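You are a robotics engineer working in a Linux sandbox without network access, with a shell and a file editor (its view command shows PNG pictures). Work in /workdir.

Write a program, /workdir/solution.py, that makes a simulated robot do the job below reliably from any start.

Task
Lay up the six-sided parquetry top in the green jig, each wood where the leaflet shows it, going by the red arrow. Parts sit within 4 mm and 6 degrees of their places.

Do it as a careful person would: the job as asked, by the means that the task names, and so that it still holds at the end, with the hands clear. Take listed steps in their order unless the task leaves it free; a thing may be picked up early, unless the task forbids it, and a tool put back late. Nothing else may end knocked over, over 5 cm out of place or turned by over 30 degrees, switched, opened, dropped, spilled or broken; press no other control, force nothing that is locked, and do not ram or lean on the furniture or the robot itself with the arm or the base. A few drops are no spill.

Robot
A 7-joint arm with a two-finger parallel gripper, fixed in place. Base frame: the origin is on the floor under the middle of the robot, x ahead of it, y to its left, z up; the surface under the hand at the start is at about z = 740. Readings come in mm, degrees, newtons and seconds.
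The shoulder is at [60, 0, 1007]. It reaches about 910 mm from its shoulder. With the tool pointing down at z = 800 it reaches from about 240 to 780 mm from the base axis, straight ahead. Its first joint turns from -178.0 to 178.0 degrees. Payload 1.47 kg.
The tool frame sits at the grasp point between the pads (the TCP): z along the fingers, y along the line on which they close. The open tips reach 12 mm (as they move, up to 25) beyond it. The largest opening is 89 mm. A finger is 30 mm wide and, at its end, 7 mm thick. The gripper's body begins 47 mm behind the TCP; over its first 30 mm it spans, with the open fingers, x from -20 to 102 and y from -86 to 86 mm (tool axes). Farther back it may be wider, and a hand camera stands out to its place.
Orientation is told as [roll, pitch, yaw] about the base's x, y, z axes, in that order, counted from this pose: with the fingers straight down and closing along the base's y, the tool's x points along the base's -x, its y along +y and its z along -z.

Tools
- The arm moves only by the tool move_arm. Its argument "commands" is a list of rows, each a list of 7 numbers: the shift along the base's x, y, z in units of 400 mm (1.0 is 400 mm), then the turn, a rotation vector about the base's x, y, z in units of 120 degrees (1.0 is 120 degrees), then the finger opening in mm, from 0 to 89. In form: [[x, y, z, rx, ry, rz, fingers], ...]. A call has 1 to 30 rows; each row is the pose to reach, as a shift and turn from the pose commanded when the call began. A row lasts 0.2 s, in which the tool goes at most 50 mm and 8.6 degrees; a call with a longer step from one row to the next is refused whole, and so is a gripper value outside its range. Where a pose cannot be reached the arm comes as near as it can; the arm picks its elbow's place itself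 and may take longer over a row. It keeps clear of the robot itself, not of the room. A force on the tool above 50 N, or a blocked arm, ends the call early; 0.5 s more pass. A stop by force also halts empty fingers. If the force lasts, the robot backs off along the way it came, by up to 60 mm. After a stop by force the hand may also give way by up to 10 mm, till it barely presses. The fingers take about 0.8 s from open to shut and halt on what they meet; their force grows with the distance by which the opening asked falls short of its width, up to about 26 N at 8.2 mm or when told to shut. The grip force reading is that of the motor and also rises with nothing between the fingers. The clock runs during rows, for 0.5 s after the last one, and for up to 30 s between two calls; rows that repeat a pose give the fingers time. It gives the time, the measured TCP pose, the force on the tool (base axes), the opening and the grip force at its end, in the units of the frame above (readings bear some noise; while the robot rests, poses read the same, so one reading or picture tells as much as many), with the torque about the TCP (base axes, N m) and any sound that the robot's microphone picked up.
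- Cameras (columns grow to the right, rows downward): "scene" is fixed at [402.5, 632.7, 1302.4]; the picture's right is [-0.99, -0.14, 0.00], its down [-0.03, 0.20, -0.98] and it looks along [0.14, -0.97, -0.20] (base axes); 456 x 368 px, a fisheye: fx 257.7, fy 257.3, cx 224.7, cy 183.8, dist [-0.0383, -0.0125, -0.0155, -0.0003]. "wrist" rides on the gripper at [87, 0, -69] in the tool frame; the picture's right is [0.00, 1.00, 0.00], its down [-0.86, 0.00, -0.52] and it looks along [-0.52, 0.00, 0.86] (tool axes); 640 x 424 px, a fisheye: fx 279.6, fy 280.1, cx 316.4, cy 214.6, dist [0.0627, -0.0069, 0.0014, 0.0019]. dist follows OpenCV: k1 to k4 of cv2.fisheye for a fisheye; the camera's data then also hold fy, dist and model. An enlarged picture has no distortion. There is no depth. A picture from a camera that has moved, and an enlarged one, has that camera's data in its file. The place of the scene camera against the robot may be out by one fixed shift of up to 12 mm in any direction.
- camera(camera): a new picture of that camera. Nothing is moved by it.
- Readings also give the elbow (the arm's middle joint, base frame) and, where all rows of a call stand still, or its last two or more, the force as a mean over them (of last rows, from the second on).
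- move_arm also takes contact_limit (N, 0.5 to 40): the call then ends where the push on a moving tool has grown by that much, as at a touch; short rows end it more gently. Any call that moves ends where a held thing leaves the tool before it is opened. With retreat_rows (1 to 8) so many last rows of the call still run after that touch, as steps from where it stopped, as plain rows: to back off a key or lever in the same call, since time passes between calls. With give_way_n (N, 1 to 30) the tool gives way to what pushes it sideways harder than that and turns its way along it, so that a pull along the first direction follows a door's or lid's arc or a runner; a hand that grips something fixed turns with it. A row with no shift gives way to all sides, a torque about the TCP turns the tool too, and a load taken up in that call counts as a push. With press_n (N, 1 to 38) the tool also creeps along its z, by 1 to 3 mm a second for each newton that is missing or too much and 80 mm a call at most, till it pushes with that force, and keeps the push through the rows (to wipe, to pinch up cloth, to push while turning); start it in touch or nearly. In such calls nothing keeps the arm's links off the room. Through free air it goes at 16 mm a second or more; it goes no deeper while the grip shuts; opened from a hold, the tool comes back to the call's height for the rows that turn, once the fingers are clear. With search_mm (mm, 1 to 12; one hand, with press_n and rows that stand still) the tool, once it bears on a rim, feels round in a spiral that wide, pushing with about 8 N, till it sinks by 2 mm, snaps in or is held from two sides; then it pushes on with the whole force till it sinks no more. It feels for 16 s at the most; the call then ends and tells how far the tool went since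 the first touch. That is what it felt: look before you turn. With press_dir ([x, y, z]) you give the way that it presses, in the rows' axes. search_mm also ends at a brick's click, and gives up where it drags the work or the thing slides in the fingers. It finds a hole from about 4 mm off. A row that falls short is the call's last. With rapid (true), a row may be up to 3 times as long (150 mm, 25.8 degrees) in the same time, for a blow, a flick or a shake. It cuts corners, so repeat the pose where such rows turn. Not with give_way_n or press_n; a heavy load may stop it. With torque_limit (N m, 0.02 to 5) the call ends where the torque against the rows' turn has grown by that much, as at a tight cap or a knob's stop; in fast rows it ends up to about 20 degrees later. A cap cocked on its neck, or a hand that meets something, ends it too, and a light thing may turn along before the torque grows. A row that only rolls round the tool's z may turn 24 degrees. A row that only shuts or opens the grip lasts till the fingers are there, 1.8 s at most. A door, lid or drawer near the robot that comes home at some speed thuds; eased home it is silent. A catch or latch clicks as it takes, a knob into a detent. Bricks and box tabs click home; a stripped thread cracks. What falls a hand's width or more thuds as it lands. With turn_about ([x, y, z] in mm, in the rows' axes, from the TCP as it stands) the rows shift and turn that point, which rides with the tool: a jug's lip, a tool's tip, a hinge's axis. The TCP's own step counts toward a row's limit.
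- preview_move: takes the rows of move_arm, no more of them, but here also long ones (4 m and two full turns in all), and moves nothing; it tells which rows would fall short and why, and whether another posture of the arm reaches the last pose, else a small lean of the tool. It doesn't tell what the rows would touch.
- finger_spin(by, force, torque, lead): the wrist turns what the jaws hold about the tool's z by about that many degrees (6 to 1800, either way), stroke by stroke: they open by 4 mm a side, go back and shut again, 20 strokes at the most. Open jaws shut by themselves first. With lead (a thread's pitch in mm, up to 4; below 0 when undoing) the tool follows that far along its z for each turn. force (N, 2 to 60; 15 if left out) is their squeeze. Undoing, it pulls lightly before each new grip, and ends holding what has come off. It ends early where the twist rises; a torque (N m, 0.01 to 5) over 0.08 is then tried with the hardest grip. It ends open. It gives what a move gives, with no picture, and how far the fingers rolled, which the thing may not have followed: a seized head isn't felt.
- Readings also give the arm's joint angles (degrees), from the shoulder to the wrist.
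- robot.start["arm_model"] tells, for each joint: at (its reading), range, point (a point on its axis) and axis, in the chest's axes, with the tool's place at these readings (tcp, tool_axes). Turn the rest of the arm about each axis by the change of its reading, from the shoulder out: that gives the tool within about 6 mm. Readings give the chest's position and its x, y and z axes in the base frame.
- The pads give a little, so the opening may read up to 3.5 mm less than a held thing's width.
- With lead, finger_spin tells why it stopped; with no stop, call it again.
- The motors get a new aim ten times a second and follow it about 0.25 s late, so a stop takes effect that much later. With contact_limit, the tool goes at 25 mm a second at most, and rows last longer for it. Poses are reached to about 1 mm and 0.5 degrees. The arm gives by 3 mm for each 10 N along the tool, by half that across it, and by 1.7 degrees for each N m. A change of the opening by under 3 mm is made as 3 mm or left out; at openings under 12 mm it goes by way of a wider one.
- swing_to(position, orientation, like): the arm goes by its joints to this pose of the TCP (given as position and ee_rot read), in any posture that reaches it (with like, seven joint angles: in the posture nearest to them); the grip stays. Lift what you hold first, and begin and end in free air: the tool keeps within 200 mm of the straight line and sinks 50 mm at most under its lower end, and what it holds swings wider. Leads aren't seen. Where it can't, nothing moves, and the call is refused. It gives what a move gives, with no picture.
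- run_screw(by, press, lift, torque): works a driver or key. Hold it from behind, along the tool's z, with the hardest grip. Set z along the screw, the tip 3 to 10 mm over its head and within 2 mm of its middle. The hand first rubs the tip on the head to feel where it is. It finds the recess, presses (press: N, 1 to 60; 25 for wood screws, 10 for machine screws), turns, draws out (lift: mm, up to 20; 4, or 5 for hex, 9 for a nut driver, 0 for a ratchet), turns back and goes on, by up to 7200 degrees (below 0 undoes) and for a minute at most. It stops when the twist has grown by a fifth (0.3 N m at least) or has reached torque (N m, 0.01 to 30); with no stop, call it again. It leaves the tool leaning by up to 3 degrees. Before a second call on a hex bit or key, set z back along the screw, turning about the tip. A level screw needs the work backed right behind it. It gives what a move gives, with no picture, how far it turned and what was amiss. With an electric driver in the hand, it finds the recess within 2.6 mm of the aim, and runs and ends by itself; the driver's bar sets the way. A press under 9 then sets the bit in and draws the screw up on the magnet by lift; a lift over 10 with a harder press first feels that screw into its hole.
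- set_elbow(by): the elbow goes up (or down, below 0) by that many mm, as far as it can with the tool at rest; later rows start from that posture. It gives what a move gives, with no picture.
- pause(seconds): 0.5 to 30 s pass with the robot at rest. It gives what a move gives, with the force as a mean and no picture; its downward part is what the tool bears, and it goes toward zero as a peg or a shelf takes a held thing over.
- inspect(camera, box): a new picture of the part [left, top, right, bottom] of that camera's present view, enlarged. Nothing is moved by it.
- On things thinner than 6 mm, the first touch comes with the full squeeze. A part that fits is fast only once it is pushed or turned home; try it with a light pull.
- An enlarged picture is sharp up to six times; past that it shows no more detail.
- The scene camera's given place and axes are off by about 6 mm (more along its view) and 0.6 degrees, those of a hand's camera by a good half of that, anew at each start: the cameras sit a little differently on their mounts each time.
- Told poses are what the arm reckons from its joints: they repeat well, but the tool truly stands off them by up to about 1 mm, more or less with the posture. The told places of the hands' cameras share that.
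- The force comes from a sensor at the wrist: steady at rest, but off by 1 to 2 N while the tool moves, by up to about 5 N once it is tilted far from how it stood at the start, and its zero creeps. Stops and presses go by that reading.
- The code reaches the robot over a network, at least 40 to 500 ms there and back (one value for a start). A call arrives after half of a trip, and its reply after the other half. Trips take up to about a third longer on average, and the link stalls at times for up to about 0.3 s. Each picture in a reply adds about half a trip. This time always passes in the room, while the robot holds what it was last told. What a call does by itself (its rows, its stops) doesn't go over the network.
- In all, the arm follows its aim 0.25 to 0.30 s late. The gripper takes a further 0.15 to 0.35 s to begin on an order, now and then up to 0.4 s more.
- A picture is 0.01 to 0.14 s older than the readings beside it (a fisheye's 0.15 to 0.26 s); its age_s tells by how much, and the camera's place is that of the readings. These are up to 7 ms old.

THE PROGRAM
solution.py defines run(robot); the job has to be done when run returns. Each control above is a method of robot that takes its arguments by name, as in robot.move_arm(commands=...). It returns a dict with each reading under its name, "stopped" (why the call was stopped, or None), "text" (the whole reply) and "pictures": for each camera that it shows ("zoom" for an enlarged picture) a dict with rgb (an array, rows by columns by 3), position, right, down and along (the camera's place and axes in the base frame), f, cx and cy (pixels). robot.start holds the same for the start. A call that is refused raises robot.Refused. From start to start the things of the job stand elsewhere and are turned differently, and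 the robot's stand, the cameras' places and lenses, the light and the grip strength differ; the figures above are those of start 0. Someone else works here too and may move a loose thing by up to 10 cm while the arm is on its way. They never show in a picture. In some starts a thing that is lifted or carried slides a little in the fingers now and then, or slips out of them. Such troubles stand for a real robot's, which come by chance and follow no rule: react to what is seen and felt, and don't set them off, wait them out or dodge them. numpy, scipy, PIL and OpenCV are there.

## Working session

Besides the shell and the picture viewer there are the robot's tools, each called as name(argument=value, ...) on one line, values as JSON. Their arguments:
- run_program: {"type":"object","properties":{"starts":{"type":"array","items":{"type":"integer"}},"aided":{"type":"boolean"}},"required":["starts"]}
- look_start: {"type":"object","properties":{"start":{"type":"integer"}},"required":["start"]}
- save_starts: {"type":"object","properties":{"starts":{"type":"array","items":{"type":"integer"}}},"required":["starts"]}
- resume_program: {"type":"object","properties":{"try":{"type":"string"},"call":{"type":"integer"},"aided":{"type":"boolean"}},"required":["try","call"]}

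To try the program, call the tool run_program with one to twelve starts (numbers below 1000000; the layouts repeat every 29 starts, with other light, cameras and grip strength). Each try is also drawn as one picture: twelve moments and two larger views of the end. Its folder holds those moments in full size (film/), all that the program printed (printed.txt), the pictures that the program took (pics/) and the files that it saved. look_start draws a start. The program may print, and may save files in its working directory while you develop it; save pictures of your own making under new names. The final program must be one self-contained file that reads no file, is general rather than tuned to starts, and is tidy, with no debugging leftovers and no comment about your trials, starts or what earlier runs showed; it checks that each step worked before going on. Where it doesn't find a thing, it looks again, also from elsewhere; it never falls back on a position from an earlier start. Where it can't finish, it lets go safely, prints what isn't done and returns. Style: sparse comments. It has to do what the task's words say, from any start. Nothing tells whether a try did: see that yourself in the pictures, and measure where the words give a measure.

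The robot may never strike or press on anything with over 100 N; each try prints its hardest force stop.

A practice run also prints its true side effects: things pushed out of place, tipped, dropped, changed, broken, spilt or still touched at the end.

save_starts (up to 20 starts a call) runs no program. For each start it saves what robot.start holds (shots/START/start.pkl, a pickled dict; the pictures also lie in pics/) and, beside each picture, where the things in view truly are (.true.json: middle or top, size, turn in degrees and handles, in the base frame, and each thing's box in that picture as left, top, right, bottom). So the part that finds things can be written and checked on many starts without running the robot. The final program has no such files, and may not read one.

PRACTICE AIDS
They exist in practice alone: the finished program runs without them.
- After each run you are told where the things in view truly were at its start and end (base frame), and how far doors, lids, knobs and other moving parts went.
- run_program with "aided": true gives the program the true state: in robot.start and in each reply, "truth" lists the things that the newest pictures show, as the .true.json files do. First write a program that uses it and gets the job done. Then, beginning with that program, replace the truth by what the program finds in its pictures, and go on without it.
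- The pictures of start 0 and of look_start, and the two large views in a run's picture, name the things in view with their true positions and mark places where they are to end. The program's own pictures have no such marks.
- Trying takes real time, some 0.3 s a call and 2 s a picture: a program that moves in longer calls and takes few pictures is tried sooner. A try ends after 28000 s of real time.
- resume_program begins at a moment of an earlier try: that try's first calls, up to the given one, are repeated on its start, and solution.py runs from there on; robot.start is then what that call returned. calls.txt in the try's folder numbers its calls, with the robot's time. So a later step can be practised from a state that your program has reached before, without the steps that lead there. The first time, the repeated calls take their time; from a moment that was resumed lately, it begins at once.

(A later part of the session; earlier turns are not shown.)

```bash
cd /workdir && sed -n 620,1130p solution.py
```

```text
    parts = []
    for _, shape, place, yaw in patches:
        if any(part.merit > 0.9 and part.outside(place) < 0 for part in parts):
            continue
        for turn in ((0, 180) if shape is STRIP else (0, 30, -30, 60, -60, 90)):
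            pose, _ = adjust(part_matcher(view, shape), level(place, yaw + turn), FLAT, (10, 7, 4, 2))
            merit = fit_merit(view, shape, pose)
            if merit > 0.5:
                parts.append(Part("strip" if shape is STRIP else wood_of(view, pose), pose, merit))
            if merit > 0.95 and shape is LOZENGE:
                break
    return distinct(parts)


def wood_of(view, pose):
    """Tells a lozenge's wood by its colour against the unshaded table round it."""
    face, around = (view.colours(points[view.shows(points)])
                    for points in (apply(pose, LOZENGE.face), apply(pose, circle(72, 60))))
    face, table = np.median(face, axis=0), np.median(around[around[:, 2] >= np.median(around[:, 2])], axis=0)
    red, light = (measure(face) - measure(table) for measure in (redness, lightness))
    if light > 2 * red - 0.25:
        return "maple"
    return "cherry" if light + 2.5 * red > 0.5 else "walnut"


def distinct(parts):
    kept = []
    for part in sorted(parts, key=lambda part: -part.merit):
        if not any(part.overlaps(other) for other in kept):
            kept.append(part)
    return kept


# ---------------------------------------------------------------- parts that have fallen

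class Sighting:
    """A picture made ready to judge many poses of a part at once."""

    def __init__(self, view, colour, parts):
        self.view = view
        smooth = cv2.GaussianBlur(view.rgb, (0, 0), 1.2)
        dx, dy = cv2.Sobel(smooth, -1, 1, 0), cv2.Sobel(smooth, -1, 0, 1)
        edges = cv2.Canny(np.int16(dx), np.int16(dy), 14, 30, L2gradient=True) > 0
        runs = 90 + np.degrees(np.arctan2(2 * (dx * dy).sum(2), (dx * dx - dy * dy).sum(2))) / 2
        blanks = [np.uint8(~edges | (abs(wrap(runs - way, 180)) > 16)) for way in range(0, 180, 15)]
        self.gaps = np.array([cv2.distanceTransform(blank, cv2.DIST_L2, 3) for blank in blanks])
        self.wood = likeness(smooth, colour)
        self.cover = np.zeros(edges.shape, np.float32)
        for part in parts:
            top = apply(part.pose, part.shape.ring(0, THICK / 2))
            cv2.fillConvexPoly(self.cover, np.int32(view.project(top).clip(-9999, 9999)), top[:, 2].min() - 3)

    def cells(self, pixels):
        cells = (pixels + 0.5).clip(0, np.array(self.cover.shape[::-1]) - 1).astype(int)
        return cells[..., 1], cells[..., 0]

    def edges(self, solid, facing, turns, places, within):
        """For each pose and edge point: its weight, its pixel and how well it shows."""
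        view, some = self.view, slice(1, None, 3)
        arms, ways = (rows[some] @ turns.transpose(0, 2, 1) for rows in (solid.points, solid.ways))
        points = places[:, None] + arms
        eye = np.einsum("nij,ni->nj", turns, view.eye - places)
        weights = np.isin((solid.above(eye) > 0)[:, solid.sides[some]].sum(-1), facing) / np.sqrt(solid.lengths[some])
        pixels = view.project(points)
        step = view.project(points + ways) - pixels
        way = np.rint(np.degrees(np.arctan2(step[..., 1], step[..., 0])) / 15).astype(int) % 12
        cells = self.cells(pixels)
        gaps = self.gaps[(way, *cells)] * np.linalg.norm(eye, axis=1, keepdims=True) / view.focal[0]
        return weights, pixels, np.where(points[..., 2] < self.cover[cells], 0.5, 1 / (1 + (gaps / within) ** 2))

    def judge(self, shape, turns, places, within):
        """From 0 to 1 for each pose: how well its edges and its colour show."""
        models = [(shape.sharp, (1, 2))] if within > 1.8 else [(shape.solid, 1), (shape.sharp, 2)]
        weights, pixels, shown = map(np.hstack, zip(*(self.edges(*model, turns, places, within) for model in models)))
        middle = self.view.project(places)[:, None]
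        wood = self.wood[self.cells(middle + 0.7 * (pixels - middle))].mean(1)
        return np.average(shown, 1, weights) * np.minimum(0.3 + wood, 1)


def find_stray(views, kind, colour, middle, radius, parts, height_at, random):
    """The part of this kind that lies anyhow round middle, on a scene whose height height_at gives."""
    shape = shape_of(kind)
    sightings = [Sighting(view, colour, parts) for view in views]
    span = np.arange(-radius - 80, radius + 80, 2.0)
    heights = np.float32(height_at(grid(middle[0] + span, middle[1] + span)))

    def sunk(turns, places):
        core = places[:, None] + 0.85 * shape.sharp.points[::3] @ turns.transpose(0, 2, 1)
        return sample(heights, (core[..., :2] - middle[:2] - span[0]) / 2) - core[..., 2]

    def judge(turns, places, within):
        shown = np.mean([sighting.judge(shape, turns, places, within) for sighting in sightings], axis=0)
        return shown - sunk(turns, places).clip(0, 8).mean(1) / 10

    def guesses(count):
        places = middle + random.uniform(-radius, radius, (4 * count, 3)) * (1, 1, 0)
        wood = np.mean([each.wood[each.cells(each.view.project(places))] for each in sightings], axis=0)
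        places = places[random.choice(len(places), count, p=(wood ** 3 + 1e-9) / (wood ** 3 + 1e-9).sum())]
        leans = random.normal(size=(count, 3)) * random.choice([0, 0, 10, 20, 30, 70], (count, 1))
        leans[::12] = (90, 0, 0) if kind == "strip" else 90 * unit(30)
        turns = (Rotation.from_euler("z", random.uniform(0, 360, (count, 1)), degrees=True)
                 * Rotation.from_rotvec(leans * random.choice([-1, 1], (count, 1)), degrees=True)).as_matrix()
        places[:, 2] += sunk(turns, places).max(1) + 1.5
        return turns, places, judge(turns, places, 4)

    def refine(turns, places, within, rounds):
        scores = judge(turns, places, within)
        for _ in range(rounds):
            steps = within * random.normal(size=(len(places), 6)) * random.uniform(0.1, 1.2, (len(places), 1))
            new_turns = Rotation.from_rotvec(2.5 * steps[:, 3:], degrees=True).as_matrix() @ turns
            new_places = places + steps[:, :3]
            new_scores = judge(new_turns, new_places, within)
            better = new_scores > scores
            turns[better], places[better], scores[better] = new_turns[better], new_places[better], new_scores[better]
        return turns, places, scores

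    turns, places, scores = map(np.concatenate, zip(*(guesses(3000) for _ in range(12))))
    for count, rolls, within, rounds in ((1500, 1, 4, 12), (600, 1, 3, 25), (150, 1, 2, 40),
                                         (5, 12, 1.6, 70), (12, 1, 1, 150)):
        best = np.argsort(-scores)[:count]
        rolled = turns[best, None] @ [frame(turn=(360 * k / rolls, 0, 0))[:3, :3] for k in range(rolls)]
        turns, places, scores = refine(rolled.reshape(-1, 3, 3), places[best].repeat(rolls, 0), within, rounds)
    pose = frame(places[scores.argmax()])
    pose[:3, :3] = turns[scores.argmax()]
    return Part(kind, pose if pose[2, 2] > 0 else pose @ frame(turn=(0, 180, 0)), scores.max())


# ---------------------------------------------------------------- the leaflet

# The leaflet's frame: origin in the middle of its foot, x into the card. PLAN maps the jig onto its plan view.
LEAFLET = Solid([(x, y, z) for y in (-211, 211) for x, z in ((-2, 0), (164, 288), (200, 288), (200, 0))])
PLAN = frame(turn=(0, -60, 0)) @ frame((70, -126, 0)) @ np.diag([0.355, 0.355, 0.355, 1])


def plan_shades(points):
    """Roughly how light the plan view is printed at these points of the jig."""
    x, y = points[..., 0], points[..., 1]
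    out = np.max([points @ unit(angle) for angle in FENCE_ANGLES], axis=0)
    board = (x > BOARD_X[0]) & (x < BOARD_X[1]) & (abs(y) < BOARD_Y)
    return np.select([out < FENCE_IN - STRIP.across, out < FENCE_IN, on_fence(points, 0), board],
                     [0.4, 0.55, 0.6, 0.15], 1.0).astype(np.float32)


def fit_leaflet(view, guess):
    points = grid(np.arange(-170, 150, 4.0), np.arange(-170, 170, 4.0)).reshape(-1, 3)
    shades = plan_shades(points)

    def pose(x):
        about = frame(PLAN[:3, 3])
        return guess @ about @ level((x[0], x[1], 0), x[2]) @ inverse(about)

    def unlikeness(x):
        return -np.corrcoef(shades, view.colours(apply(pose(x) @ PLAN, points)).mean(-1))[0, 1]

    result = minimize(unlikeness, np.zeros(3), method="Nelder-Mead",
                      options={"initial_simplex": 4 * np.eye(4, 3), "xatol": 0.05})
    return pose(result.x), -result.fun


def spot_leaflet(view, table):
    """The pose of the leaflet, which stands behind the jig, and how alike it looks."""
    card = grid(np.arange(-170, 150, 9.0), np.arange(-720, 720, 9.0))
    pattern = plan_shades(card[abs(card[:, 0, 1]) < 170])
    best = (-1.0, None)
    for away, turn in itertools.product(range(150, 420, 6), range(-24, 25, 8)):
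        pose = table @ level((away, PLAN[1, 3], 0), turn) @ frame((0, -PLAN[1, 3], 0))
        shown = view.colours(apply(pose @ PLAN, card)).mean(-1)
        match = cv2.matchTemplate(shown, pattern, cv2.TM_CCOEFF_NORMED).ravel()
        if match.max() > best[0]:
            best = (match.max(), pose @ frame((0, PLAN[1, 1] * card[match.argmax() + len(pattern) // 2, 0, 1], 0)))
    return fit_leaflet(view, best[1])


def read_plan(view, leaflet):
    """The twelve lozenges that the plan view shows, as parts in the jig's frame, or None."""
    def colours(points):
        return view.colours(apply(leaflet @ PLAN, points))

    radius = PITCH / math.sqrt(3)
    knots = [PITCH * (i * unit(0) + j * unit(60)) for i in range(-3, 3) for j in range(-3, 3)]
    triangles = [[middle for middle in (knot + k * radius * unit(30) for knot in knots)
                  if max(middle @ unit(angle) for angle in FENCE_ANGLES) < 1.7 * PITCH] for k in (1, 2)]
    # Two triangles make one lozenge where no joint is drawn between them.
    joints = np.array([[np.ptp(colours(spread(a, b, 1.0)), axis=0).sum() if np.linalg.norm(a - b) < 1.1 * radius
                        else 1e6 for b in triangles[1]] for a in triangles[0]])
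    pairs = [(triangles[0][i], triangles[1][j]) for i, j in zip(*linear_sum_assignment(joints))]
    light = [lightness(np.median(colours(spread(a, b, 1.0)), axis=0)) for a, b in pairs]
    order = np.argsort(light)[::-1]
    if min(light[order[k - 1]] - light[order[k]] for k in (4, 8)) < 0.04:
        return None
    return [Part(WOODS[rank // 4], level((a + b) / 2 + (0, 0, THICK / 2), heading(b - a)))
            for rank, (a, b) in enumerate(pairs[k] for k in order)]


def border_plan():
    middle = FENCE_IN - 0.4 - STRIP.across / 2
    return [Part("strip", level(middle * unit(angle) + (0, 0, THICK / 2), angle + 90)) for angle in FENCE_ANGLES]


# ---------------------------------------------------------------- the arm

FLIP = np.diag([-1.0, 1.0, -1.0, 1.0])
WRIST_BACK, WRIST_ASIDE = 246.8, 76.0
STRETCH = (180.0, 644.0)


def hand(place, yaw, tilt=0.0):
    """A tool pose whose camera looks along yaw; a tilt turns the camera's view downward."""
    return level(place, yaw) @ frame(turn=(0, tilt, 0)) @ FLIP


def yaw_and_lean(pose):
    upright = (pose @ FLIP)[:3, :3]
    _, _, z, w = Rotation.from_matrix(upright).as_quat()
    yaw = wrap(2 * math.degrees(math.atan2(z, w)))
    return yaw, Rotation.from_matrix(level((0, 0, 0), -yaw)[:3, :3] @ upright).as_rotvec(degrees=True)


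class Arm:
    """Moves the tool to absolute poses and keeps the latest readings."""

    def __init__(self, robot):
        self.robot = robot
        self.mount = np.eye(4)
        start = robot.start
        self.shoulder = (np.array(start["chest position"])
                         + np.array(start["arm_model"]["point"][1]) @ np.array(start["chest axes"]))
        self.opening, self.last_hold = min(start["gripper_width"], 89.0), None
        self.note(start)
        self.aim = self.pose
        self.told_camera = inverse(self.pose) @ camera_pose(start["pictures"]["wrist"])
        self.first_view = self.view(start["pictures"]["wrist"])

    def view(self, picture):
        return View(picture, self.pose, self.width, self.told_camera, self.mount)

    def note(self, reply):
        self.reply = reply
        self.pose = frame(reply["position"])
        self.pose[:3, :3] = Rotation.from_euler("xyz", reply["ee_rot"], degrees=True).as_matrix()
        self.pose = self.pose @ FLIP
        self.width, self.force = reply["gripper_width"], np.array(reply["wrist_force"])
        if self.holds:
            self.last_hold = self.pose

    @property
    def holds(self):
        return self.opening == 0 and self.width > 10 and self.reply["grasp_force"] > 6

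    @property
    def wound(self):
        """Whether the first joint has drifted far from the tool's bearing, which shifts the told poses."""
        return abs(wrap(self.reply["joint angles"][0] - self.bearing(self.pose))) > 45

    def bearing(self, pose):
        return heading(pose[:3, 3] - self.shoulder)

    def radius(self, pose):
        return float(np.linalg.norm(pose[:2, 3] - self.shoulder[:2]))

    def wrist(self, pose):
        """About where the last joint stands at this pose."""
        return wrap(180 + self.bearing(pose) - yaw_and_lean(pose)[0])

    def slack(self, pose):
        """How far the arm is from being fully stretched or folded."""
        x, y, z = apply(inverse(pose), self.shoulder)
        stretch = math.hypot(math.hypot(x, y) - WRIST_ASIDE, z + WRIST_BACK)
        return min(stretch - STRETCH[0], STRETCH[1] - stretch)

    def reaches(self, pose):
        return self.slack(pose) > 0 and abs(self.wrist(pose)) < 160

    def twists(self, pose):
        """Whether a steep lean might drive the last joint to its stop."""
        return slant(pose) > 30 and abs(self.wrist(pose)) > 75

    def line(self, start, goal, step):
        """Poses from start to goal, turning the way round that the last joint allows."""
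        (yaw, lean), (_, goal_lean) = yaw_and_lean(start), yaw_and_lean(goal)
        turn = wrap(self.bearing(goal) - self.bearing(start)) + self.wrist(start) - self.wrist(goal)
        shift = goal[:3, 3] - start[:3, 3]
        swing = math.hypot(turn, np.linalg.norm(goal_lean - lean))
        count = max(1, math.ceil(max(np.linalg.norm(shift) / step, swing / 7.2)))
        return [level(start[:3, 3] + s * shift, yaw + s * turn) @ frame(turn=lean + s * (goal_lean - lean)) @ FLIP
                for s in np.arange(1, count + 1) / count]

    def rows(self, poses):
        return [[float(v) for v in (*(pose[:3, 3] - self.aim[:3, 3]) / 400,
                                    *turn_between(self.aim, pose) / 120, self.opening)] for pose in poses]

    def follow(self, poses, **options):
        """Runs through the poses; True if nothing stopped the arm."""
        for first in range(0, len(poses), 30):
            part = poses[first:first + 30]
            self.note(self.robot.move_arm(commands=self.rows(part), **options))
            if self.reply["stopped"]:
                self.aim = self.reached_on([self.aim] + part)
                return False
            if self.off(part[-1]) > 5 and self.free:
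                self.aim = self.pose
                return False
            # Rows count from the commanded pose, which is never told: the readings in free air track it.
            self.aim = between(part[-1], self.pose, 0.5 * self.free)
        return True

    @property
    def free(self):
        return np.linalg.norm(self.force) < 2.5

    def reached_on(self, poses):
        nearest = min((between(start, end, share) for start, end in zip(poses, poses[1:])
                       for share in np.linspace(0, 1, 21)), key=self.off)
        return nearest if self.off(nearest) < 3 else self.pose

    def off(self, pose):
        return apart(self.pose, pose)

    def move(self, *goals, step=40.0, opening=None, rest=0, **options):
        if opening is not None:
            self.opening = opening
        poses = [self.aim]
        for goal in goals:
            poses += self.line(poses[-1], goal, step)
        return self.follow(poses[1:] + poses[-1:] * rest, **options)

    def rise(self, by):
        goal = raised(self.aim, by)
        return self.move(goal, step=25) or self.move(goal, step=25)

    def grip(self, opening):
        self.opening = opening
        self.follow([self.aim] * 2)

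    def raise_elbow(self):
        """Brings the elbow back up if it has drifted to one side."""
        sideways = unit(self.bearing(self.pose @ frame((0, 0, -WRIST_BACK))) + 90)
        if abs((self.reply["elbow"] - self.shoulder) @ sideways) > 100:
            self.note(self.robot.set_elbow(by=300))

    def swing(self, goal):
        """Goes there by the joints, into the posture with the elbow up."""
        turn = Rotation.from_matrix((goal @ FLIP)[:3, :3]).as_euler("xyz", degrees=True)
        self.note(self.robot.swing_to(position=goal[:3, 3].tolist(), orientation=turn.tolist(),
                                      like=[self.bearing(goal), -15, 0, 115, 0, 80, self.wrist(goal)]))
        self.aim = goal if self.off(goal) < 3 else self.pose

    def eye_at(self, eye, yaw, tilt):
        pose = hand((0, 0, 0), yaw, tilt)
        pose[:3, 3] = eye - (pose @ self.told_camera @ self.mount)[:3, 3]
        return pose

    def look(self, points=None):
        """A wrist picture: the whole view, or an enlargement that holds these points."""
        if points is None:
            picture = self.robot.camera(camera="wrist")["pictures"]["wrist"]
        else:
            sight = self.first_view
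            pixels = sight.project(apply(sight.pose @ inverse(self.pose @ self.told_camera @ self.mount), points))
            size = np.array(sight.rgb.shape[1::-1])
            low = np.clip(pixels.min(0), sight.centre - 205, size - 60).clip(0)
            high = np.clip(pixels.max(0), low + 50, np.minimum(size, sight.centre + 205))
            picture = self.robot.inspect(camera="wrist", box=[int(v) for v in (*low, *high)])["pictures"]["zoom"]
        return self.view(picture)


# ---------------------------------------------------------------- the bench

def hand_spheres(width):
    """The fingers, the hand, its camera and the wrist as spheres (x, y, z, radius) in the tool's frame."""
    tip, half = tip_reach(width), width / 2
    finger = [(x, out, back, 0) for x in np.linspace(-15, 15, 13)
              for out, back in ((0, 0), (3.7, 0), (7.5, 0), (0, 7), (7.5, 7), (0, 14), (7.5, 14), (0, 21), (14, 21))]
    finger += [(0, 10, 44, 20), (0, 25, 65, 22)]
    return np.array([(x, side * (half + out), tip - back, size) for side in (-1, 1) for x, out, back, size in finger]
                    + [(0, y, -100, 44) for y in (-42, 0, 42)]
                    + [(88, y, -75, 29) for y in (-20, 20)] + [(65, 0, -115, 29)]
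                    + [(0, 0, z, 55) for z in (-160, -200, -250, -290)])


class Bench:
    """What is known of the jig, the leaflet and the loose parts, and the looks that tell it."""

    def __init__(self, arm):
        self.arm = arm
        self.jig = self.leaflet = self.handled = None
        self.loose, self.untouched, self.slots, self.laid = [], [], [], {}
        self.table_spots, self.colours = [], {}
        self.unfound, self.balked = Counter(), set()
        self.random = np.random.default_rng(0)

    @property
    def table(self):
        return raised(self.jig, -BOARD_THICK)

    def on_board(self, points, grow):
        local = apply(inverse(self.jig), points)
        x, y = local[..., 0], local[..., 1]
        return (x > BOARD_X[0] - grow) & (x < BOARD_X[1] + grow) & (abs(y) < BOARD_Y + grow)

    def on_table(self, points, grow=5):
        """Which points lie among places where something has been seen to stand."""
        corners = np.vstack([apply(self.jig, BOARD.corners), *self.table_spots])
        sides = ConvexHull(corners[:, :2]).equations
        return (points[..., :2] @ sides[:, :2].T + sides[:, 2]).max(-1) < grow

    def lies_low(self, part):
        return part.pose[2, 3] < self.table[2, 3] + THICK / 2 + 3

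    def lies_flat(self, part):
        return from_upright(part.pose[:, 2]) < 3 and self.lies_low(part)

    def strays(self):
        return [part for part in self.loose if not self.lies_flat(part)]

    def seat(self, slot, part):
        """The slot's pose, turned the way round that is nearer to the part's."""
        return min((self.jig @ slot.pose @ level((0, 0, 0), turn) for turn in part.shape.turns),
                   key=lambda pose: apart(pose, part.pose))

    def askew(self):
        """The slots whose parts lie close to the allowed error or beyond it."""
        errors = {slot: inverse(self.seat(slot, part)) @ part.pose for slot, part in self.laid.items()}
        return [slot for slot, error in errors.items() if np.linalg.norm(error[:2, 3]) > 3.4 or abs(yaw_of(error)) > 5]

    def take(self, part):
        self.loose = [other for other in self.loose if other is not part]
        self.laid = {slot: other for slot, other in self.laid.items() if other is not part}
        self.handled, self.untouched = part, list(self.loose)

    def recall_face(self):
        """A strip rolls about its length, so the way it pointed in the hand tells which face is its top."""
        for part in self.loose:
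            if (self.handled and part.shape is self.handled.shape is STRIP
                    and part.pose[:3, 0] @ self.handled.pose[:3, 0] < -0.7
                    and not any(map(part.overlaps, self.untouched))):
                part.pose = part.pose @ frame(turn=(0, 180, 0))

    def height_at(self, points):
        floor = self.jig[2, 3]
        heights = np.select([on_fence(apply(inverse(self.jig), points), 0), self.on_board(points, 0)],
                            [floor + FENCE_HIGH, floor], floor - BOARD_THICK)
        return np.max([heights] + [part.height_at(points) for part in self.others()], axis=0)

    def others(self, part=None):
        return [other for other in (*self.loose, *self.laid.values()) if other is not part]

    def gaps(self, points, parts):
        """How far the points keep from the jig, the leaflet and these parts."""
        bodies = [(solid, self.jig) for solid in (BOARD, *FENCES)] + [(LEAFLET, self.leaflet)]
        bodies += [(part.shape.sharp, part.pose) for part in parts]
        return np.min([solid.above(apply(inverse(pose), points)).max(-1) for solid, pose in bodies], axis=0)

    def room(self, pose, width, parts):
        """How far the hand keeps from the table, the jig, the leaflet and these parts."""
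        spheres = hand_spheres(width)
        centres = apply(pose, spheres[:, :3])
        near = [part for part in parts if distance(part.pose, pose) < 200]
        return float((np.minimum(self.gaps(centres, near), centres[:, 2] - self.table[2, 3]) - spheres[:, 3]).min())

    def clearance(self, pose, width):
        """How far the hand keeps from the leaflet and from the robot's own column."""
        spheres = hand_spheres(width)
        centres = apply(pose, spheres[:, :3])
        gaps = np.linalg.norm(centres[:, :2] - self.arm.shoulder[:2], axis=1) - 85
        if self.leaflet is not None:
            gaps = np.minimum(gaps, LEAFLET.above(apply(inverse(self.leaflet), centres)).max(1))
        return float((gaps - spheres[:, 3]).min())

    def route(self, goal):
        arm, start = self.arm, self.arm.aim

        def inward(pose, radius):
            moved = pose.copy()
            moved[:2, 3] = (arm.shoulder + radius * unit(arm.bearing(pose)))[:2]
            moved[2, 3] = max(start[2, 3], goal[2, 3])
            return moved

        def margins(pose):
            return np.array([self.clearance(pose, arm.opening) - 30, arm.radius(pose) - 300, arm.slack(pose)])

        def room(stops):
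            legs = zip([start] + stops, stops)
            return min((margins(pose) - least).min() for leg in legs for pose in arm.line(*leg, 20))

        least = np.minimum(margins(start), margins(goal)).clip(max=0) - (2, 7, 3)
        straight = arm.line(start, goal, 20)
        middle = inward(straight[len(straight) // 2], 420)
        routes = [[goal], [middle, goal], [inward(start, 450), goal], [inward(goal, 450), goal],
                  [inward(start, 450), middle, inward(goal, 450), goal]]
        return next((stops for stops in routes if room(stops) >= 0), None) or max(routes, key=room)

    def travel(self, goal, **options):
        """Goes there through free air; True on arrival."""
        self.arm.raise_elbow()
        return self.arm.move(*self.route(goal), **options) and self.arm.off(goal) < 5

    def unwind(self):
        """Brings the arm back into its easy posture, high over the near edge of the table."""
        arm = self.arm
        bearing = arm.bearing(arm.pose)
        place = arm.shoulder * (1, 1, 0) + 380 * unit(bearing) + (0, 0, self.table[2, 3] + 230)
        arm.rise(40)
        self.travel(hand(place, yaw_and_lean(arm.pose)[0]))
        arm.swing(hand(place, bearing + 180))

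    def look_from(self, eye, yaw, tilt, points=None):
        arm = self.arm
        goal = arm.eye_at(eye, yaw, tilt)
        while arm.slack(goal) < 0 and arm.radius(goal) > 450:
            goal[:3, 3] -= 10 * unit(arm.bearing(goal))
```

```bash
cd /workdir && sed -n 1130,1530p solution.py
```

```text
            goal[:3, 3] -= 10 * unit(arm.bearing(goal))
        self.travel(goal, opening=89, rest=1)
        if arm.off(goal) > 25:
            self.unwind()
            self.travel(goal, rest=1)
        return arm.look(points)

    def find_jig(self):
        arm = self.arm
        seen = spot_jig(arm.first_view, TABLE_Z)
        for bearing in ([] if seen is None else [arm.bearing(seen)]) + [20, 55, -15, -50, 90, -85]:
            arm.swing(arm.eye_at(arm.shoulder + 520 * unit(bearing) + (0, 0, 120), bearing + 180, 18))
            self.jig = spot_jig(arm.look(), TABLE_Z)
            if self.jig is not None:
                return
        raise Trouble("the jig was not found")

    def measure_jig(self):
        """Feels the board's height, then finds the jig and the camera's mount from a round of views."""
        arm = self.arm
        facing = arm.bearing(self.jig) + 180
        on_board = hand(self.jig[:3, 3] + (0, 0, tip_reach(22)), facing)
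        arm.move(raised(on_board, 30), opening=22)
        if arm.move(raised(on_board, -20), step=3, contact_limit=2):
            raise Trouble("the jig's board was not felt")
        self.jig[2, 3] = arm.pose[2, 3] - tip_reach(22)
        arm.move(raised(on_board, 70))
        views = []
        for turn, tilt, height, back in ((0, 31, 280, 20), (0, 0, 170, 70), (-60, 0, 170, 70), (-120, 0, 170, 70),
                                         (-60, 31, 200, 20), (60, 0, 170, 70), (120, 0, 170, 70), (60, 31, 200, 20)):
            eye = self.jig[:3, 3] - back * unit(facing + turn) + (0, 0, height)
            arm.move(arm.eye_at(eye, facing + turn, tilt), opening=89, rest=1)
            views.append(arm.look(apply(self.jig, circle(135))))
        arm.mount, self.jig, agreement = calibrate(views, self.jig)
        self.colours["board"] = np.median(views[0].colours(apply(self.jig, circle(60, 60))), axis=0)
        return agreement > 0.8

    def read_leaflet(self):
        arm = self.arm
        for x, y in ((70, -80), (90, 60), (40, -200), (60, 200)):
            eye = apply(self.jig, (x, y, 270))
            arm.move(arm.eye_at(eye, heading(eye - arm.shoulder) + 180, 50), rest=1)
            leaflet, fit = spot_leaflet(arm.look(), self.table)
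            if fit < 0.6:
                continue
            view = arm.look(apply(leaflet @ PLAN, circle(260, 8)))
            leaflet, fit = fit_leaflet(view, leaflet)
            plan = read_plan(view, leaflet) if fit > 0.75 else None
            if plan:
                self.leaflet, self.slots = leaflet, border_plan() + plan
                return
        raise Trouble("the leaflet could not be read")

    def update(self, view, middle, radius):
        """Brings the list of loose parts up to date round middle, and returns the patches of wood seen there."""
        def open_table(points):
            card = inverse(self.leaflet)
            local = apply(inverse(self.jig), points)
            return (~self.on_board(points, -5) & ~LEAFLET.hides(apply(card, view.eye), apply(card, points))
                    & (abs(local[..., 0] - 120) < 360) & (abs(local[..., 1]) < 640))

        def in_view(part):
            return (self.lies_flat(part) and np.linalg.norm(part.pose[:2, 3] - middle[:2]) < radius - 15
                    and open_table(part.pose[:3, 3]) and in_sight(view, part.surround(4), strays).mean() > 0.9)

        def refit(part):
            others = [other for other in self.others(part) if distance(other.pose, part.pose) < 150]
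            pose, _ = adjust(part_matcher(view, part.shape, others), part.pose, FLAT, (5, 3, 2))
            merit = fit_merit(view, part.shape, pose, others, 0.5)
            return Part(part.kind, pose, 0.45 + 0.55 * merit if apart(pose, part.pose) < 2 else merit)

        strays = self.strays()
        expected = [part for part in self.loose if in_view(part)]
        patches = wood_patches(view, middle, radius, self.table[2, 3], open_table)
        found = find_parts(view, patches) + [refit(part) for part in expected]
        found = distinct([part for part in found if part.merit > 0.75 and not any(map(part.overlaps, strays))])
        self.loose = found + [part for part in self.loose
                              if part not in expected and not any(part.overlaps(new) for new in found)]
        self.table_spots += [part.pose[:3, 3] for part in found]
        self.colours.update({part.kind: face_colour(view, part) for part in reversed(found)})
        return patches

    def survey(self, round_number):
        """Looks over the whole table; later rounds go closer and follow up wood that no part accounts for."""
        arm, patches = self.arm, []
        side = -1 if round_number % 2 else 1
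        for y in np.linspace(-460, 460, 5 + round_number) * side:
            eye = apply(self.jig, (60, y, 330 - 30 * round_number))
            out = eye - arm.shoulder
            eye[:2] -= out[:2] * max(0.0, 1 - 590 / np.linalg.norm(out[:2]))
            view = self.look_from(eye, (yaw_of(self.jig) + heading(out)) / 2 + 90 * side, 14)
            patches += self.update(view, view.eye, 420)
        places = [patch.place for patch in sorted(patches, key=lambda patch: -patch.score)
                  if self.on_table(patch.place, 80) and all(part.outside(patch.place) > 12 for part in self.loose)]
        for _ in range(2 * round_number):
            if places and self.missing():
                self.seek_strays(places[0])
                places = [place for place in places if np.linalg.norm(place - places[0]) > 80]

    def open_slots(self):
        return [slot for slot in self.slots if slot not in self.laid]

    def missing(self):
        wanted, there = (Counter(part.kind for part in parts) for parts in (self.open_slots(), self.loose))
        return wanted - there - self.unfound

    def look_round(self, place):
        arm = self.arm
        out = (place - arm.shoulder) * (1, 1, 0)
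        eye = arm.shoulder * (1, 1, 0) + np.clip(np.linalg.norm(out) + 30, 390, 720) * unit(heading(out))
        self.update(self.look_from(eye + (0, 0, self.table[2, 3] + 270), heading(out) + 180, 20), place, 220)
        for look, where in ((self.seek_strays, place), (self.survey, 0), (self.seek_strays, self.jig[:3, 3]),
                            (self.survey, 1)):
            if self.missing():
                look(where)
        self.unfound += self.missing()

    def seek_strays(self, place):
        """Looks from three sides for missing parts that lie anyhow round place."""
        arm = self.arm
        middle = np.array([*place[:2], self.jig[2, 3] + THICK])
        bearing, radius = arm.bearing(frame(middle)), arm.radius(frame(middle))
        above = middle + (np.clip(radius, 450, 690) - radius) * unit(bearing) + (0, 0, 240)
        views = []
        for turn in self.random.uniform(-30, 30) + np.array([60, -60, 180]):
            eye = above + 75 * unit(bearing + turn)
            tilt = 15 + np.clip((middle - eye) @ unit(bearing) / 5, -15, 20)
            views.append(self.look_from(eye, bearing + 180, tilt, middle + circle(160)))
        for kind in [kind for kind in self.missing().elements() if kind in self.colours]:
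            near = [part for part in self.others() if distance(part.pose, frame(middle)) < 220]
            part = find_stray(views, kind, self.colours[kind], middle, 110, near, self.height_at, self.random)
            # Down on the bare table there is little else that could pass for a part.
            if part.merit > (0.45 if self.lies_low(part) else 0.62):
                self.admit(part)

    def admit(self, part):
        """Counts a found part as laid if it has fallen about into its slot, else as loose."""
        for slot in self.open_slots():
            if (slot.kind == part.kind and slot not in self.balked and apart(self.seat(slot, part), part.pose) < 24
                    and part.pose[2, 3] < self.jig[2, 3] + THICK / 2 + 5):
                self.laid[slot] = part.settled(self.jig[2, 3])
                return
        for height in (-BOARD_THICK, 0, THICK):
            rest = part.settled(self.jig[2, 3] + height)
            change = (rest.corners() - part.corners())[:, 2]
            if abs(change.mean()) < 4 and np.ptp(change) < 6:
                part = rest
        self.loose.append(part)

    def sight_jig(self, view, parts=()):
        """The jig's pose as it appears from the arm's present posture."""
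        parts = [*parts, *(part for part in self.others() if distance(part.pose, self.jig) < 200)]
        jig, match = adjust(lambda pose, reach: match_fences(view, pose, reach, parts),
                            self.jig, (3, 3, 0.001, 0.001, 0.001, 0.5), (3, 2, 1.2, 0.8))
        return jig if match.agreement(jig, 0.5) > 0.6 and apart(jig, self.jig) < 4 else self.jig

    def check_jig(self):
        """Looks where the laid parts now lie, and whether a missing one lies in its slot."""
        yaw = yaw_and_lean(self.arm.pose)[0]
        view = self.look_from(self.jig[:3, 3] + (0, 0, 230) - 30 * unit(yaw), yaw, 15, apply(self.jig, circle(135)))
        view.pose = self.jig @ inverse(self.sight_jig(view)) @ view.pose
        for slot in self.slots:
            part = self.laid.get(slot) or slot.at(self.jig @ slot.pose)
            sought = slot in self.laid or (slot.kind in self.missing() + self.unfound and slot not in self.balked)
            if sought and in_sight(view, apply(part.pose, part.shape.rim(0)), self.strays()).mean() > 0.85:
                part = track(view, part)
                wood, board = (likeness(face_colour(view, part), self.colours[kind]) for kind in (part.kind, "board"))
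                self.laid.pop(slot, None)
                if part.merit > 0.35 and wood > board:
                    self.laid[slot] = part
        # The closed border shows the middle better than the fences, which lie lower.
        border = [part.pose[:3, 3] for part in self.laid.values() if part.shape is STRIP]
        if len(border) == len(FENCES):
            error = frame(np.clip(self.jig[:3, 3] - np.mean(border, axis=0), -1, 1) * (1, 1, 0))
            self.laid = {slot: part.at(error @ part.pose) for slot, part in self.laid.items()}


# ---------------------------------------------------------------- planning

ABOVE = 60.0
HOVER = 34.0
RAKE = 18.0
RELEASE = 4.3
FINGER = 7.3
UP = np.array([0.0, 0.0, 1.0])

# The hand comes down against `up` to `start`, grips `across` (or only pushes, if None) and goes to `end`.
Move = namedtuple("Move", "cost part start up across opening end slot", defaults=(None, None, None))


def pinches(part, pitches, offsets, rises):
    """Ways to take a part by two parallel faces, the easiest first."""
    moves = []
    for (normal, across), side in itertools.product(part.shape.grips, (1, -1)):
        closing = side * part.pose[:3, :3] @ normal
        roll = math.degrees(math.asin(np.clip(closing[2], -1, 1)))
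        if abs(roll) > 46:
            continue
        base = level(part.pose[:3, 3], heading(closing) - 90) @ frame(turn=(roll, 0, 0))
        to_tool = frame((0, 0, tip_reach(across))) @ FLIP
        moves += [Move(abs(roll) + abs(pitch) + abs(offset) + 2 * rise, part,
                       base @ frame((offset, 0, rise), (0, pitch, 0)) @ to_tool, base[:3, 2], across)
                  for pitch, offset, rise in itertools.product(pitches, offsets, rises)]
    return sorted(moves, key=lambda move: move.cost)


def pad_area(move):
    """How much (mm²) of the worse placed pad lies on the part."""
    to_part = inverse(move.part.pose) @ move.start
    pads = [[(x, side * (move.across / 2 - 0.3), tip_reach(move.across) - back)
             for x in range(-14, 15, 4) for back in range(1, 25, 2)] for side in (-1, 1)]
    return 8 * (move.part.shape.solid.above(apply(to_part, pads)).max(-1) < 0).sum(1).min()


def release_pose(move):
    """A cost, and the tool's pose from a spot of the table at which the held part lies flat or will fall flat.

    A strip that lies face down is first rolled onto its side.
    """
    part, spheres, options = move.part, hand_spheres(move.across + RELEASE), []
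    top = part.pose[:3, 2 if part.pose[2, 2] > -0.7 else 1]
    axis, lean = np.cross(top, UP), from_upright(top)
    for tilt in np.arange(0, min(lean, 35) + 1, 5):
        turn = frame(turn=axis / (np.linalg.norm(axis) + 1e-9) * (lean - tilt)) @ frame(-part.pose[:3, 3])
        bottom = part.at(turn @ part.pose).bottom()
        lowest = min(bottom, (apply(turn @ move.start, spheres[:, :3])[:, 2] - spheres[:, 3]).min())
        options.append((tilt + 10 * (bottom - lowest), raised(turn @ move.start, -lowest)))
    return min(options, key=lambda option: option[0])


def behind(part, way, pose):
    """The pose, moved so that the finger tips stand just behind the part."""
    tips = hand_spheres(RAKE)
    tips = tips[tips[:, 3] == 0, :3]
    pose = raised(pose, part.bottom() + 5 + slant(pose) / 7 - apply(pose, tips)[:, 2].min())
    while part.outside(apply(pose, tips)).min() < 3:
        pose[:3, 3] -= way
    return pose


def cheapest(moves):
    return min(moves, key=lambda move: move.cost, default=None)


class Planner:
    """Chooses what to do with which part."""

    def __init__(self, arm, bench):
        self.arm, self.bench = arm, bench
        self.failures = []

    def effort(self, move):
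        """The move with the costs of getting there, of a strained wrist and of having failed before."""
        arm = self.arm
        away = arm.off(raised(move.start, ABOVE))
        strain = max(abs(arm.wrist(move.start)), abs(arm.wrist(move.end)), 80) - 80
        failed = sum(apart(move.start, pose) < 12 for pose in self.failures)
        extra = min(away / 4, 10) + strain / 5 + arm.radius(move.start) / 40 + 15 * failed
        return move._replace(cost=move.cost + extra)

    def open_to(self, pose, width, parts, room):
        return (self.arm.reaches(pose) and self.arm.reaches(raised(pose, ABOVE))
                and self.bench.clearance(pose, width) > 1 and self.bench.room(pose, width, parts) > room)

    def with_opening(self, move):
        """The move with the widest useful opening that fits among the other things, or None."""
        if not self.arm.reaches(move.start) or pad_area(move) < 90:
            return None
        others = self.bench.others(move.part)
        way_in = [frame(back * move.up) @ move.start for back in (0, 12)]
        for spare in (14, 9, 5):
            if all(self.open_to(pose, move.across + spare, others, 1.8) for pose in way_in):
                return move._replace(opening=move.across + spare, cost=move.cost + 2 * (14 - spare))
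        return None

    def release_height(self, end, across):
        """How far above its seat a part must be let go, so that the fingers stay off its neighbours."""
        others = list(self.bench.laid.values())
        return next((height for height in np.arange(0.5, THICK, 0.5)
                     if self.bench.room(raised(end, height), across + RELEASE, others) > 1.2), THICK)

    def lay(self, parts, slots):
        """Straight from where it lies into a slot."""
        def hemmed_in(move):
            return self.bench.room(move.end, move.across + RELEASE, self.bench.laid.values()) < 1.2

        moves = []
        for part in parts:
            grasps = filter(None, map(self.with_opening, pinches(part, [0], (0, -6, 6, -12, 12), [0])))
            for move, slot, turn in itertools.product(grasps, slots, part.shape.turns):
                end = self.bench.jig @ slot.pose @ level((0, 0, 0), turn) @ inverse(part.pose) @ move.start
                if self.arm.reaches(end):
                    moves.append(self.effort(move._replace(end=end, slot=slot)))
        return cheapest(move._replace(cost=move.cost + 6 * hemmed_in(move))
                        for move in sorted(moves, key=lambda move: move.cost)[:60]
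                        if self.bench.clearance(move.end, move.opening) > 3)

    def tidy(self, tolerance):
        """A push with the back of a finger on the side of a laid part that stands out farthest, or None."""
        sides = []
        for slot, part in self.bench.laid.items():
            seat = self.bench.seat(slot, part)
            ring = apply(inverse(seat) @ part.pose, part.shape.ring(0, 0))[:, :2] - part.shape.outline
            for side, normal in enumerate(part.shape.normals):
                ends = ring[[side, (side + 1) % 4]] @ normal
                if ends.max() > tolerance:
                    sides.append((ends, side, slot))
        pushes = (self.push(*entry) for entry in sorted(sides, key=lambda entry: -entry[0].max()))
        return next(filter(None, pushes), None)

    def push(self, ends, side, slot):
        bench, part = self.bench, self.bench.laid[slot]
        seat = bench.seat(slot, part)
        first, second = apply(seat, part.shape.ring(0, 2)[[side, (side + 1) % 4]])
        length, outward = np.linalg.norm(second - first), heading(second - first) - 90
        slope = (ends[1] - ends[0]) / length
        best_offset = np.clip((ends[1] - ends[0]) / ends.max(), -1, 1) * max(length / 2 - 15, 0)
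        moved = (part.pose - seat)[:3, 3]
        options = sorted(itertools.product(np.linspace(-0.3, 0.3, 11) * length, (-30, 0, 30)),
                         key=lambda option: abs(option[0] - best_offset) - 3 * moved @ unit(outward + option[1]))
        for room, (offset, skew) in itertools.product((2.2, 1.4), options):
            place = ((first + second) / 2 + offset * unit(outward + 90) + FINGER * unit(outward) + tip_reach(0) * UP)
            back = (ends.mean() + slope * offset + 15 * abs(slope) + 2.5) / unit(skew)[0] * unit(outward + skew)
            moves = [Move(0, part, hand(place + back, yaw), UP, None, 0, hand(place, yaw), slot)
                     for yaw in (outward - 90, outward + 90)]
            move = cheapest(map(self.effort, moves))
            if self.open_to(move.start, 0, bench.others(), room) and bench.room(move.end, 0, bench.others(part)) > -0.3:
                return move
        return None

    def shift(self, parts):
        """To a free spot within easy reach, where it lies flat."""
        moves = []
        for part in parts:
            ways = pinches(part, range(-50, 51, 10), (0, -8, 8, -16, 16, -26, 26, -36, 36), (0, 3, 6, 10, 16))
            count = 6 + round(from_upright(part.pose[:, 2]))
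            grasps = itertools.islice(filter(None, map(self.with_opening, ways)), count)
            grasps = [move._replace(cost=move.cost + release_pose(move)[0]) for move in grasps]
            grasps = sorted(grasps, key=lambda move: move.cost)[:6]
            moves += [self.effort(move) for move in map(self.with_spot, grasps) if move]
        return cheapest(moves)

    def with_spot(self, move):
        """The move with an end at which the part can be let go on the table, or None."""
        def space(end):
            rim = apply(end @ inverse(move.start) @ part.pose, part.shape.sharp.points[::3])
            rim[:, 2] = bench.table[2, 3] + 4
            return min(bench.gaps(rim, others).min(), math.inf if bench.on_table(rim, 10).all() else 8)

        arm, bench, part = self.arm, self.bench, move.part
        others = bench.others(part)
        spots = grid(*[np.arange(-640, 641, 20.0)] * 2).reshape(-1, 3)
        spots = spots[abs(np.linalg.norm(spots, axis=1) - 480) < 150] + (*arm.shoulder[:2], bench.table[2, 3] + 4)
        spots = spots[bench.on_table(spots)]
        crowding = np.maximum(part.shape.outline.max() + 25 - bench.gaps(spots, others), 0)
        spots = spots[np.argsort(np.linalg.norm(spots - part.pose[:3, 3], axis=1) + 30 * crowding)]
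        _, tool = release_pose(move)
        ends = [level((*spot[:2], bench.table[2, 3]), turn) @ tool
                for spot in spots[:240:3] for turn in sorted(range(-180, 180, 20), key=abs)]
        ends = [end for end in ends if arm.reaches(end) and (part.shape is LOZENGE or abs(arm.wrist(end)) > 30)]
        for least, end in itertools.product((12, 4, -math.inf), sorted(ends, key=arm.twists)):
            if (space(end) > least and self.open_to(raised(end, 2), move.across + RELEASE, others, 1.5)
                    and all(map(arm.reaches, arm.line(raised(move.start, 45), raised(end, 45), 30)))):
                return move._replace(end=end, slot=None)
        return None

    def rake(self, parts):
        """Pushed along, where it is too far, too near or too hemmed in to be gripped."""
        moves = []
        for part, turn in itertools.product(parts, range(0, 360, 15)):
            way = unit(self.arm.bearing(part.pose) + turn)
            cost, length = self.rake_length(part, way)
            if length:
                moves += itertools.islice(self.rakes(part, way, cost, length), 2)
        return cheapest(map(self.effort, moves))

    def rakes(self, part, way, cost, length):
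        offsets = (0, -12, 12, -28, 28, -40, 40) if part.shape is STRIP else (0, -10, 10)
        for offset, tilt, yaw in itertools.product(offsets, (0, 20, -20, 32, 44, 54), (0, 180)):
            start = hand((0, 0, 0), heading(way) + yaw, tilt)
            start[:3, 3] = apply(part.pose, (offset, 0, 0)) - tip_reach(RAKE) * start[:3, 2]
            if not self.arm.reaches(start):
                continue
            start = behind(part, way, start)
            # Pushed near its end, a strip only swings round.
            end = frame((length + 5 if abs(offset) < 15 else min(length, 70)) * way) @ start
            if (self.open_to(start, RAKE, self.bench.others(), 2)
                    and all(self.open_to(between(start, end, share), RAKE, [], 2) for share in (0.3, 0.6, 1))):
                yield Move(cost + abs(tilt) / 3 + abs(offset), part, start, UP, None, RAKE, end)

    def rake_length(self, part, way):
        bench, options = self.bench, [(math.inf, 0)]
        others, struck = bench.others(part), 0
        for length in range(10, 190, 10):
            moved = frame(length * way) @ part.pose
            rim = apply(moved, part.shape.solid.points) * (1, 1, 0) + (0, 0, part.bottom() + 4)
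            if bench.gaps(rim, []).min() < min(length / 10 - 2, 8) or not bench.on_table(moved[:3, 3]):
                break
            gap = bench.gaps(rim, others).min()
            struck += gap < 0
            strain = max(abs(self.arm.radius(moved) - 480) - 210, 0)
```

```bash
cd /workdir && sed -n 1530,1812p solution.py
```

```text
            strain = max(abs(self.arm.radius(moved) - 480) - 210, 0)
            if length >= 40:
                options.append((length / 10 + 5 * struck + np.clip(16 - gap, 0, 16) + strain, length))
        return min(options)


# ---------------------------------------------------------------- the job

class Job:
    def __init__(self, robot):
        self.arm = Arm(robot)
        self.bench = Bench(self.arm)
        self.planner = Planner(self.arm, self.bench)
        self.setbacks = (Trouble, robot.Refused)
        self.move = self.held = None
        self.pressed, self.attempts, self.pushes = set(), Counter(), 0

    def prepare(self):
        bench = self.bench
        bench.find_jig()
        if not (bench.measure_jig() or bench.measure_jig()):
            raise Trouble("the jig could not be measured")
        bench.read_leaflet()
        for round_number in range(3):
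            bench.survey(round_number)
            if not bench.missing():
                return

    def undone(self):
        bench = self.bench
        done = self.pressed.intersection(bench.laid).difference(bench.askew())
        return [slot for slot in bench.slots if slot not in done]

    def lay_up(self):
        """Works till all parts are laid true and pressed home, or till many steps have led no further."""
        fewest, patience = math.inf, 0
        while self.undone():
            if len(self.undone()) < fewest:
                fewest, patience = len(self.undone()), 48
            if patience <= 0:
                raise Trouble("nothing leads any further")
            if patience > 32:
                self.bench.recall_face()
            try:
                self.step()
                patience -= 1
            except self.setbacks:
                patience -= 4
                with contextlib.suppress(*self.setbacks):
                    self.recover()
            self.pressed &= set(self.bench.laid)

    def step(self):
        self.move, self.bench.handled, self.arm.last_hold = None, None, self.arm.pose
        if self.arm.wound:
            self.bench.unwind()
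        unproven = [slot for slot in self.bench.laid if slot not in self.pressed]
        if unproven and not self.bench.strays():
            self.press_home(unproven[0])
            return
        move = self.move = self.choose()
        self.arm.last_hold = move.start
        if move.across:
            self.pick_up(move)
            (self.lay if move.slot else self.set_down)(move)
        else:
            (self.tidy if move.slot else self.rake)(move)

    def plan(self):
        bench, planner = self.bench, self.planner
        kind = next((slot.kind for slot in bench.open_slots()), "part")
        slots = [slot for slot in bench.open_slots() if slot.kind == kind]
        parts = [part for part in bench.loose if part.kind == kind and bench.lies_flat(part)]
        askew = [bench.laid[slot] for slot in bench.askew() if self.attempts[slot] < 2]
        move = (planner.shift(bench.strays()) or planner.rake(bench.strays())
                or planner.tidy(1.4 + 0.1 * self.pushes) or planner.shift(askew)
                or planner.lay(parts, slots) or planner.shift(parts) or planner.rake(parts))
        if move is None:
            raise Trouble(f"no {kind} can be got at")
        return move

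    def choose(self):
        """Goes over the next part and returns the move that a fresh look at it bears out."""
        arm, bench = self.arm, self.bench
        move = self.plan()
        for _ in range(8):
            above = raised(move.start, ABOVE)
            on_table = bench.lies_flat(move.part)
            opening = 80 if on_table and bench.clearance(above, 80) > 3 else move.opening
            if not bench.travel(above, opening=opening, rest=1):
                self.planner.failures.append(move.start)
                bench.unwind()
            elif not on_table:
                return move
            else:
                bench.update(arm.look(), move.part.pose[:3, 3], 130)
                if bench.missing():
                    self.planner.failures.append(move.start)
                    bench.look_round(move.part.pose[:3, 3])
            move = self.plan()
            if arm.off(raised(move.start, ABOVE)) < 20:
                return move
        raise Trouble("the parts are not where they seem to be")

    def reach_down(self, move):
        arm = self.arm
        arm.move(frame(28 * move.up) @ move.start, step=15, opening=move.opening, rest=1)
        arm.move(move.start, step=5, contact_limit=4)
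        if arm.off(move.start) > 3:
            raise Trouble("the fingers met something on the way down")

    def push(self, move, step, back_off):
        arm = self.arm
        self.reach_down(move)
        arm.move(move.end, step=step, contact_limit=9)
        arm.move(between(arm.aim, move.start, back_off / max(distance(arm.aim, move.start), back_off)))
        arm.rise(ABOVE)

    def rake(self, move):
        self.bench.take(move.part)
        self.push(move, step=7, back_off=6)
        self.bench.look_round(self.arm.pose[:3, 3])

    def tidy(self, move):
        self.pushes += 1
        error = self.bench.sight_jig(self.arm.look()) @ inverse(self.bench.jig)
        self.push(move._replace(start=error @ move.start, end=error @ move.end), step=1, back_off=2)
        self.check_jig()

    def check_jig(self):
        self.bench.check_jig()
        if self.bench.missing():
            raise Trouble("a laid part is out of its place")

    def pick_up(self, move):
        arm = self.arm
        self.reach_down(move)
        arm.grip(0)
        if abs(arm.width - move.across) > 3:
            arm.grip(move.opening)
            raise Trouble("the grip missed")
        self.bench.take(move.part)
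        self.bench.balked.clear()
        self.held = inverse(move.start) @ move.part.pose
        lift = max(self.bench.jig[2, 3] + HOVER + 4 - move.part.bottom(), 16)
        self.carry(arm.move(frame(8 * move.up) @ arm.aim, raised(arm.aim, lift), step=20))

    def carry(self, arrived=True):
        self.bench.handled = self.move.part.at(self.arm.pose @ self.held)
        if not self.arm.holds:
            raise Trouble("a part slipped out of the fingers")
        if not arrived:
            raise Trouble("the arm was stopped on its way")

    def put_down(self, move):
        arm, bench = self.arm, self.bench
        self.carry(bench.travel(raised(move.end, HOVER + BOARD_THICK + 4), step=30))
        self.carry(arm.move(raised(move.end, 26), step=20))
        arm.move(raised(move.end, -1.5), step=4, contact_limit=3)
        self.carry(arm.reply["stopped"] or arm.off(move.end) < 6)
        arm.grip(move.across + RELEASE)
        # Drawn back level, the upper finger tips a leaning part over.
        arm.move(frame((*-24 * arm.aim[:2, 2], 4)) @ arm.aim, step=6)
        arm.rise(ABOVE)

    def set_down(self, move):
        self.put_down(move)
        self.bench.look_round((move.end @ self.held)[:3, 3])
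        if self.bench.on_board(move.part.pose[:3, 3], 40):
            self.check_jig()

    def measure_hold(self, part):
        """Looks where the part truly sits in the fingers."""
        arm = self.arm
        expected = part.at(arm.pose @ self.held)
        view = arm.look(apply(expected.pose, part.shape.ring(12, 0)))
        part = fit_held(view, expected)
        if part.merit < 0.62:
            raise Trouble("a part sits badly in the fingers")
        self.held = inverse(arm.pose) @ part.pose
        return part

    def lay(self, move):
        arm, bench = self.arm, self.bench
        seat = inverse(bench.jig) @ move.end @ self.held
        self.pushes = 0
        self.attempts[move.slot] += 1
        self.carry(bench.travel(raised(move.end, HOVER + 8), step=30))
        if not (self.insert(move, seat) or self.insert(move, seat)):
            raise Trouble(f"a {move.part.kind} did not go in")
        if move.part.shape is STRIP:
            arm.move(frame(-1.2 * (bench.jig @ seat)[:3, 1]) @ arm.aim, step=0.6, contact_limit=3)
        if (arm.pose @ self.held)[2, 3] > bench.jig[2, 3] + THICK / 2 + 4:
            # Barely opened, the pads guide the part down.
            arm.grip(move.across + 1.2)
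        arm.grip(move.across + RELEASE)
        arm.rise(bench.jig[2, 3] + THICK + 45 - arm.pose[2, 3])
        bench.laid[move.slot] = move.part.at(bench.jig @ seat)
        self.press_home(move.slot)

    def insert(self, move, seat):
        """Lowers the held part into its seat as far as the fingers have room; True if it went in."""
        arm, bench = self.arm, self.bench
        self.carry(arm.move(raised(bench.jig @ seat @ inverse(self.held), HOVER), step=10, rest=1))
        part = self.measure_hold(move.part)
        jig = bench.sight_jig(arm.look(), [part])
        end = jig @ seat @ inverse(self.held)
        height = self.planner.release_height(bench.jig @ seat @ inverse(self.held), move.across)
        if height > 16:
            raise Trouble("the part sits too low in the fingers")
        self.carry(arm.move(raised(end, THICK + 8), raised(end, THICK + 2), step=4))
        arm.move(raised(end, THICK), raised(end, height), step=2, contact_limit=10)
        self.carry()
        return arm.pose[2, 3] - end[2, 3] < height + 2.5

    def press_home(self, slot):
        arm, bench = self.arm, self.bench
        part = bench.laid[slot]
        flush = hand(part.pose[:3, 3] + (THICK / 2 + tip_reach(0)) * UP, yaw_and_lean(arm.pose)[0])
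        if distance(arm.pose, flush) > 25:
            bench.travel(raised(flush, ABOVE), opening=0)
        arm.move(raised(flush, 18), opening=0, rest=2)
        arm.move(raised(flush, -7), step=3, contact_limit=4)
        if arm.pose[2, 3] > flush[2, 3] + 1:
            arm.move(raised(flush, -6), step=2, contact_limit=16)
        proud = arm.pose[2, 3] - flush[2, 3]
        arm.rise(40)
        if not -4 < proud < 1.5:
            del bench.laid[slot]
            bench.balked.add(slot)
            raise Trouble(f"a {part.kind} did not seat")
        self.pressed.add(slot)
        self.check_jig()

    def recover(self):
        """Empties the hand and finds out where things have got to."""
        arm, bench, move = self.arm, self.bench, self.move
        bench.unfound = Counter()
        if move:
            self.planner.failures.append(move.start)
            bench.loose = [part for part in bench.loose if part is not move.part]
        if not (arm.holds and bench.handled and self.put_aside()):
            self.let_go()
            here, before = arm.pose, arm.last_hold
            for share in np.linspace(0, 1, round(distance(here, before) / 160) + 1):
                if bench.missing():
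                    bench.seek_strays(between(here, before, share)[:3, 3])
        bench.look_round(arm.last_hold[:3, 3])
        bench.check_jig()
        if bench.missing():
            bench.seek_strays(bench.jig[:3, 3])

    def put_aside(self):
        """Puts what the hand holds on a free spot of the table; True if that was done."""
        with contextlib.suppress(*self.setbacks):
            self.carry(self.arm.rise(20))
            aside = self.planner.with_spot(self.move._replace(part=self.bench.handled, start=self.arm.pose))
            if aside:
                self.put_down(aside)
                return True
        return False

    def let_go(self):
        """Sets down what the hand still holds, and lifts the hand clear."""
        arm = self.arm
        if arm.holds:
            arm.move(raised(arm.aim, self.bench.table[2, 3] + 28 - arm.aim[2, 3]), step=5, contact_limit=3)
            arm.grip(min(arm.width + 8, 89))
        arm.rise(np.clip(TABLE_Z + 150 - arm.pose[2, 3], 0, ABOVE))


def run(robot):
    job = Job(robot)
    try:
        job.prepare()
        job.lay_up()
    except Exception as trouble:
        with contextlib.suppress(*job.setbacks):
            job.let_go()
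        left = Counter(slot.kind for slot in job.undone())
        undone = ", ".join(f"{count} {kind}" for kind, count in left.items()) or "all parts"
        print(f"Stopped because {trouble}. Not laid: {undone}.")
```

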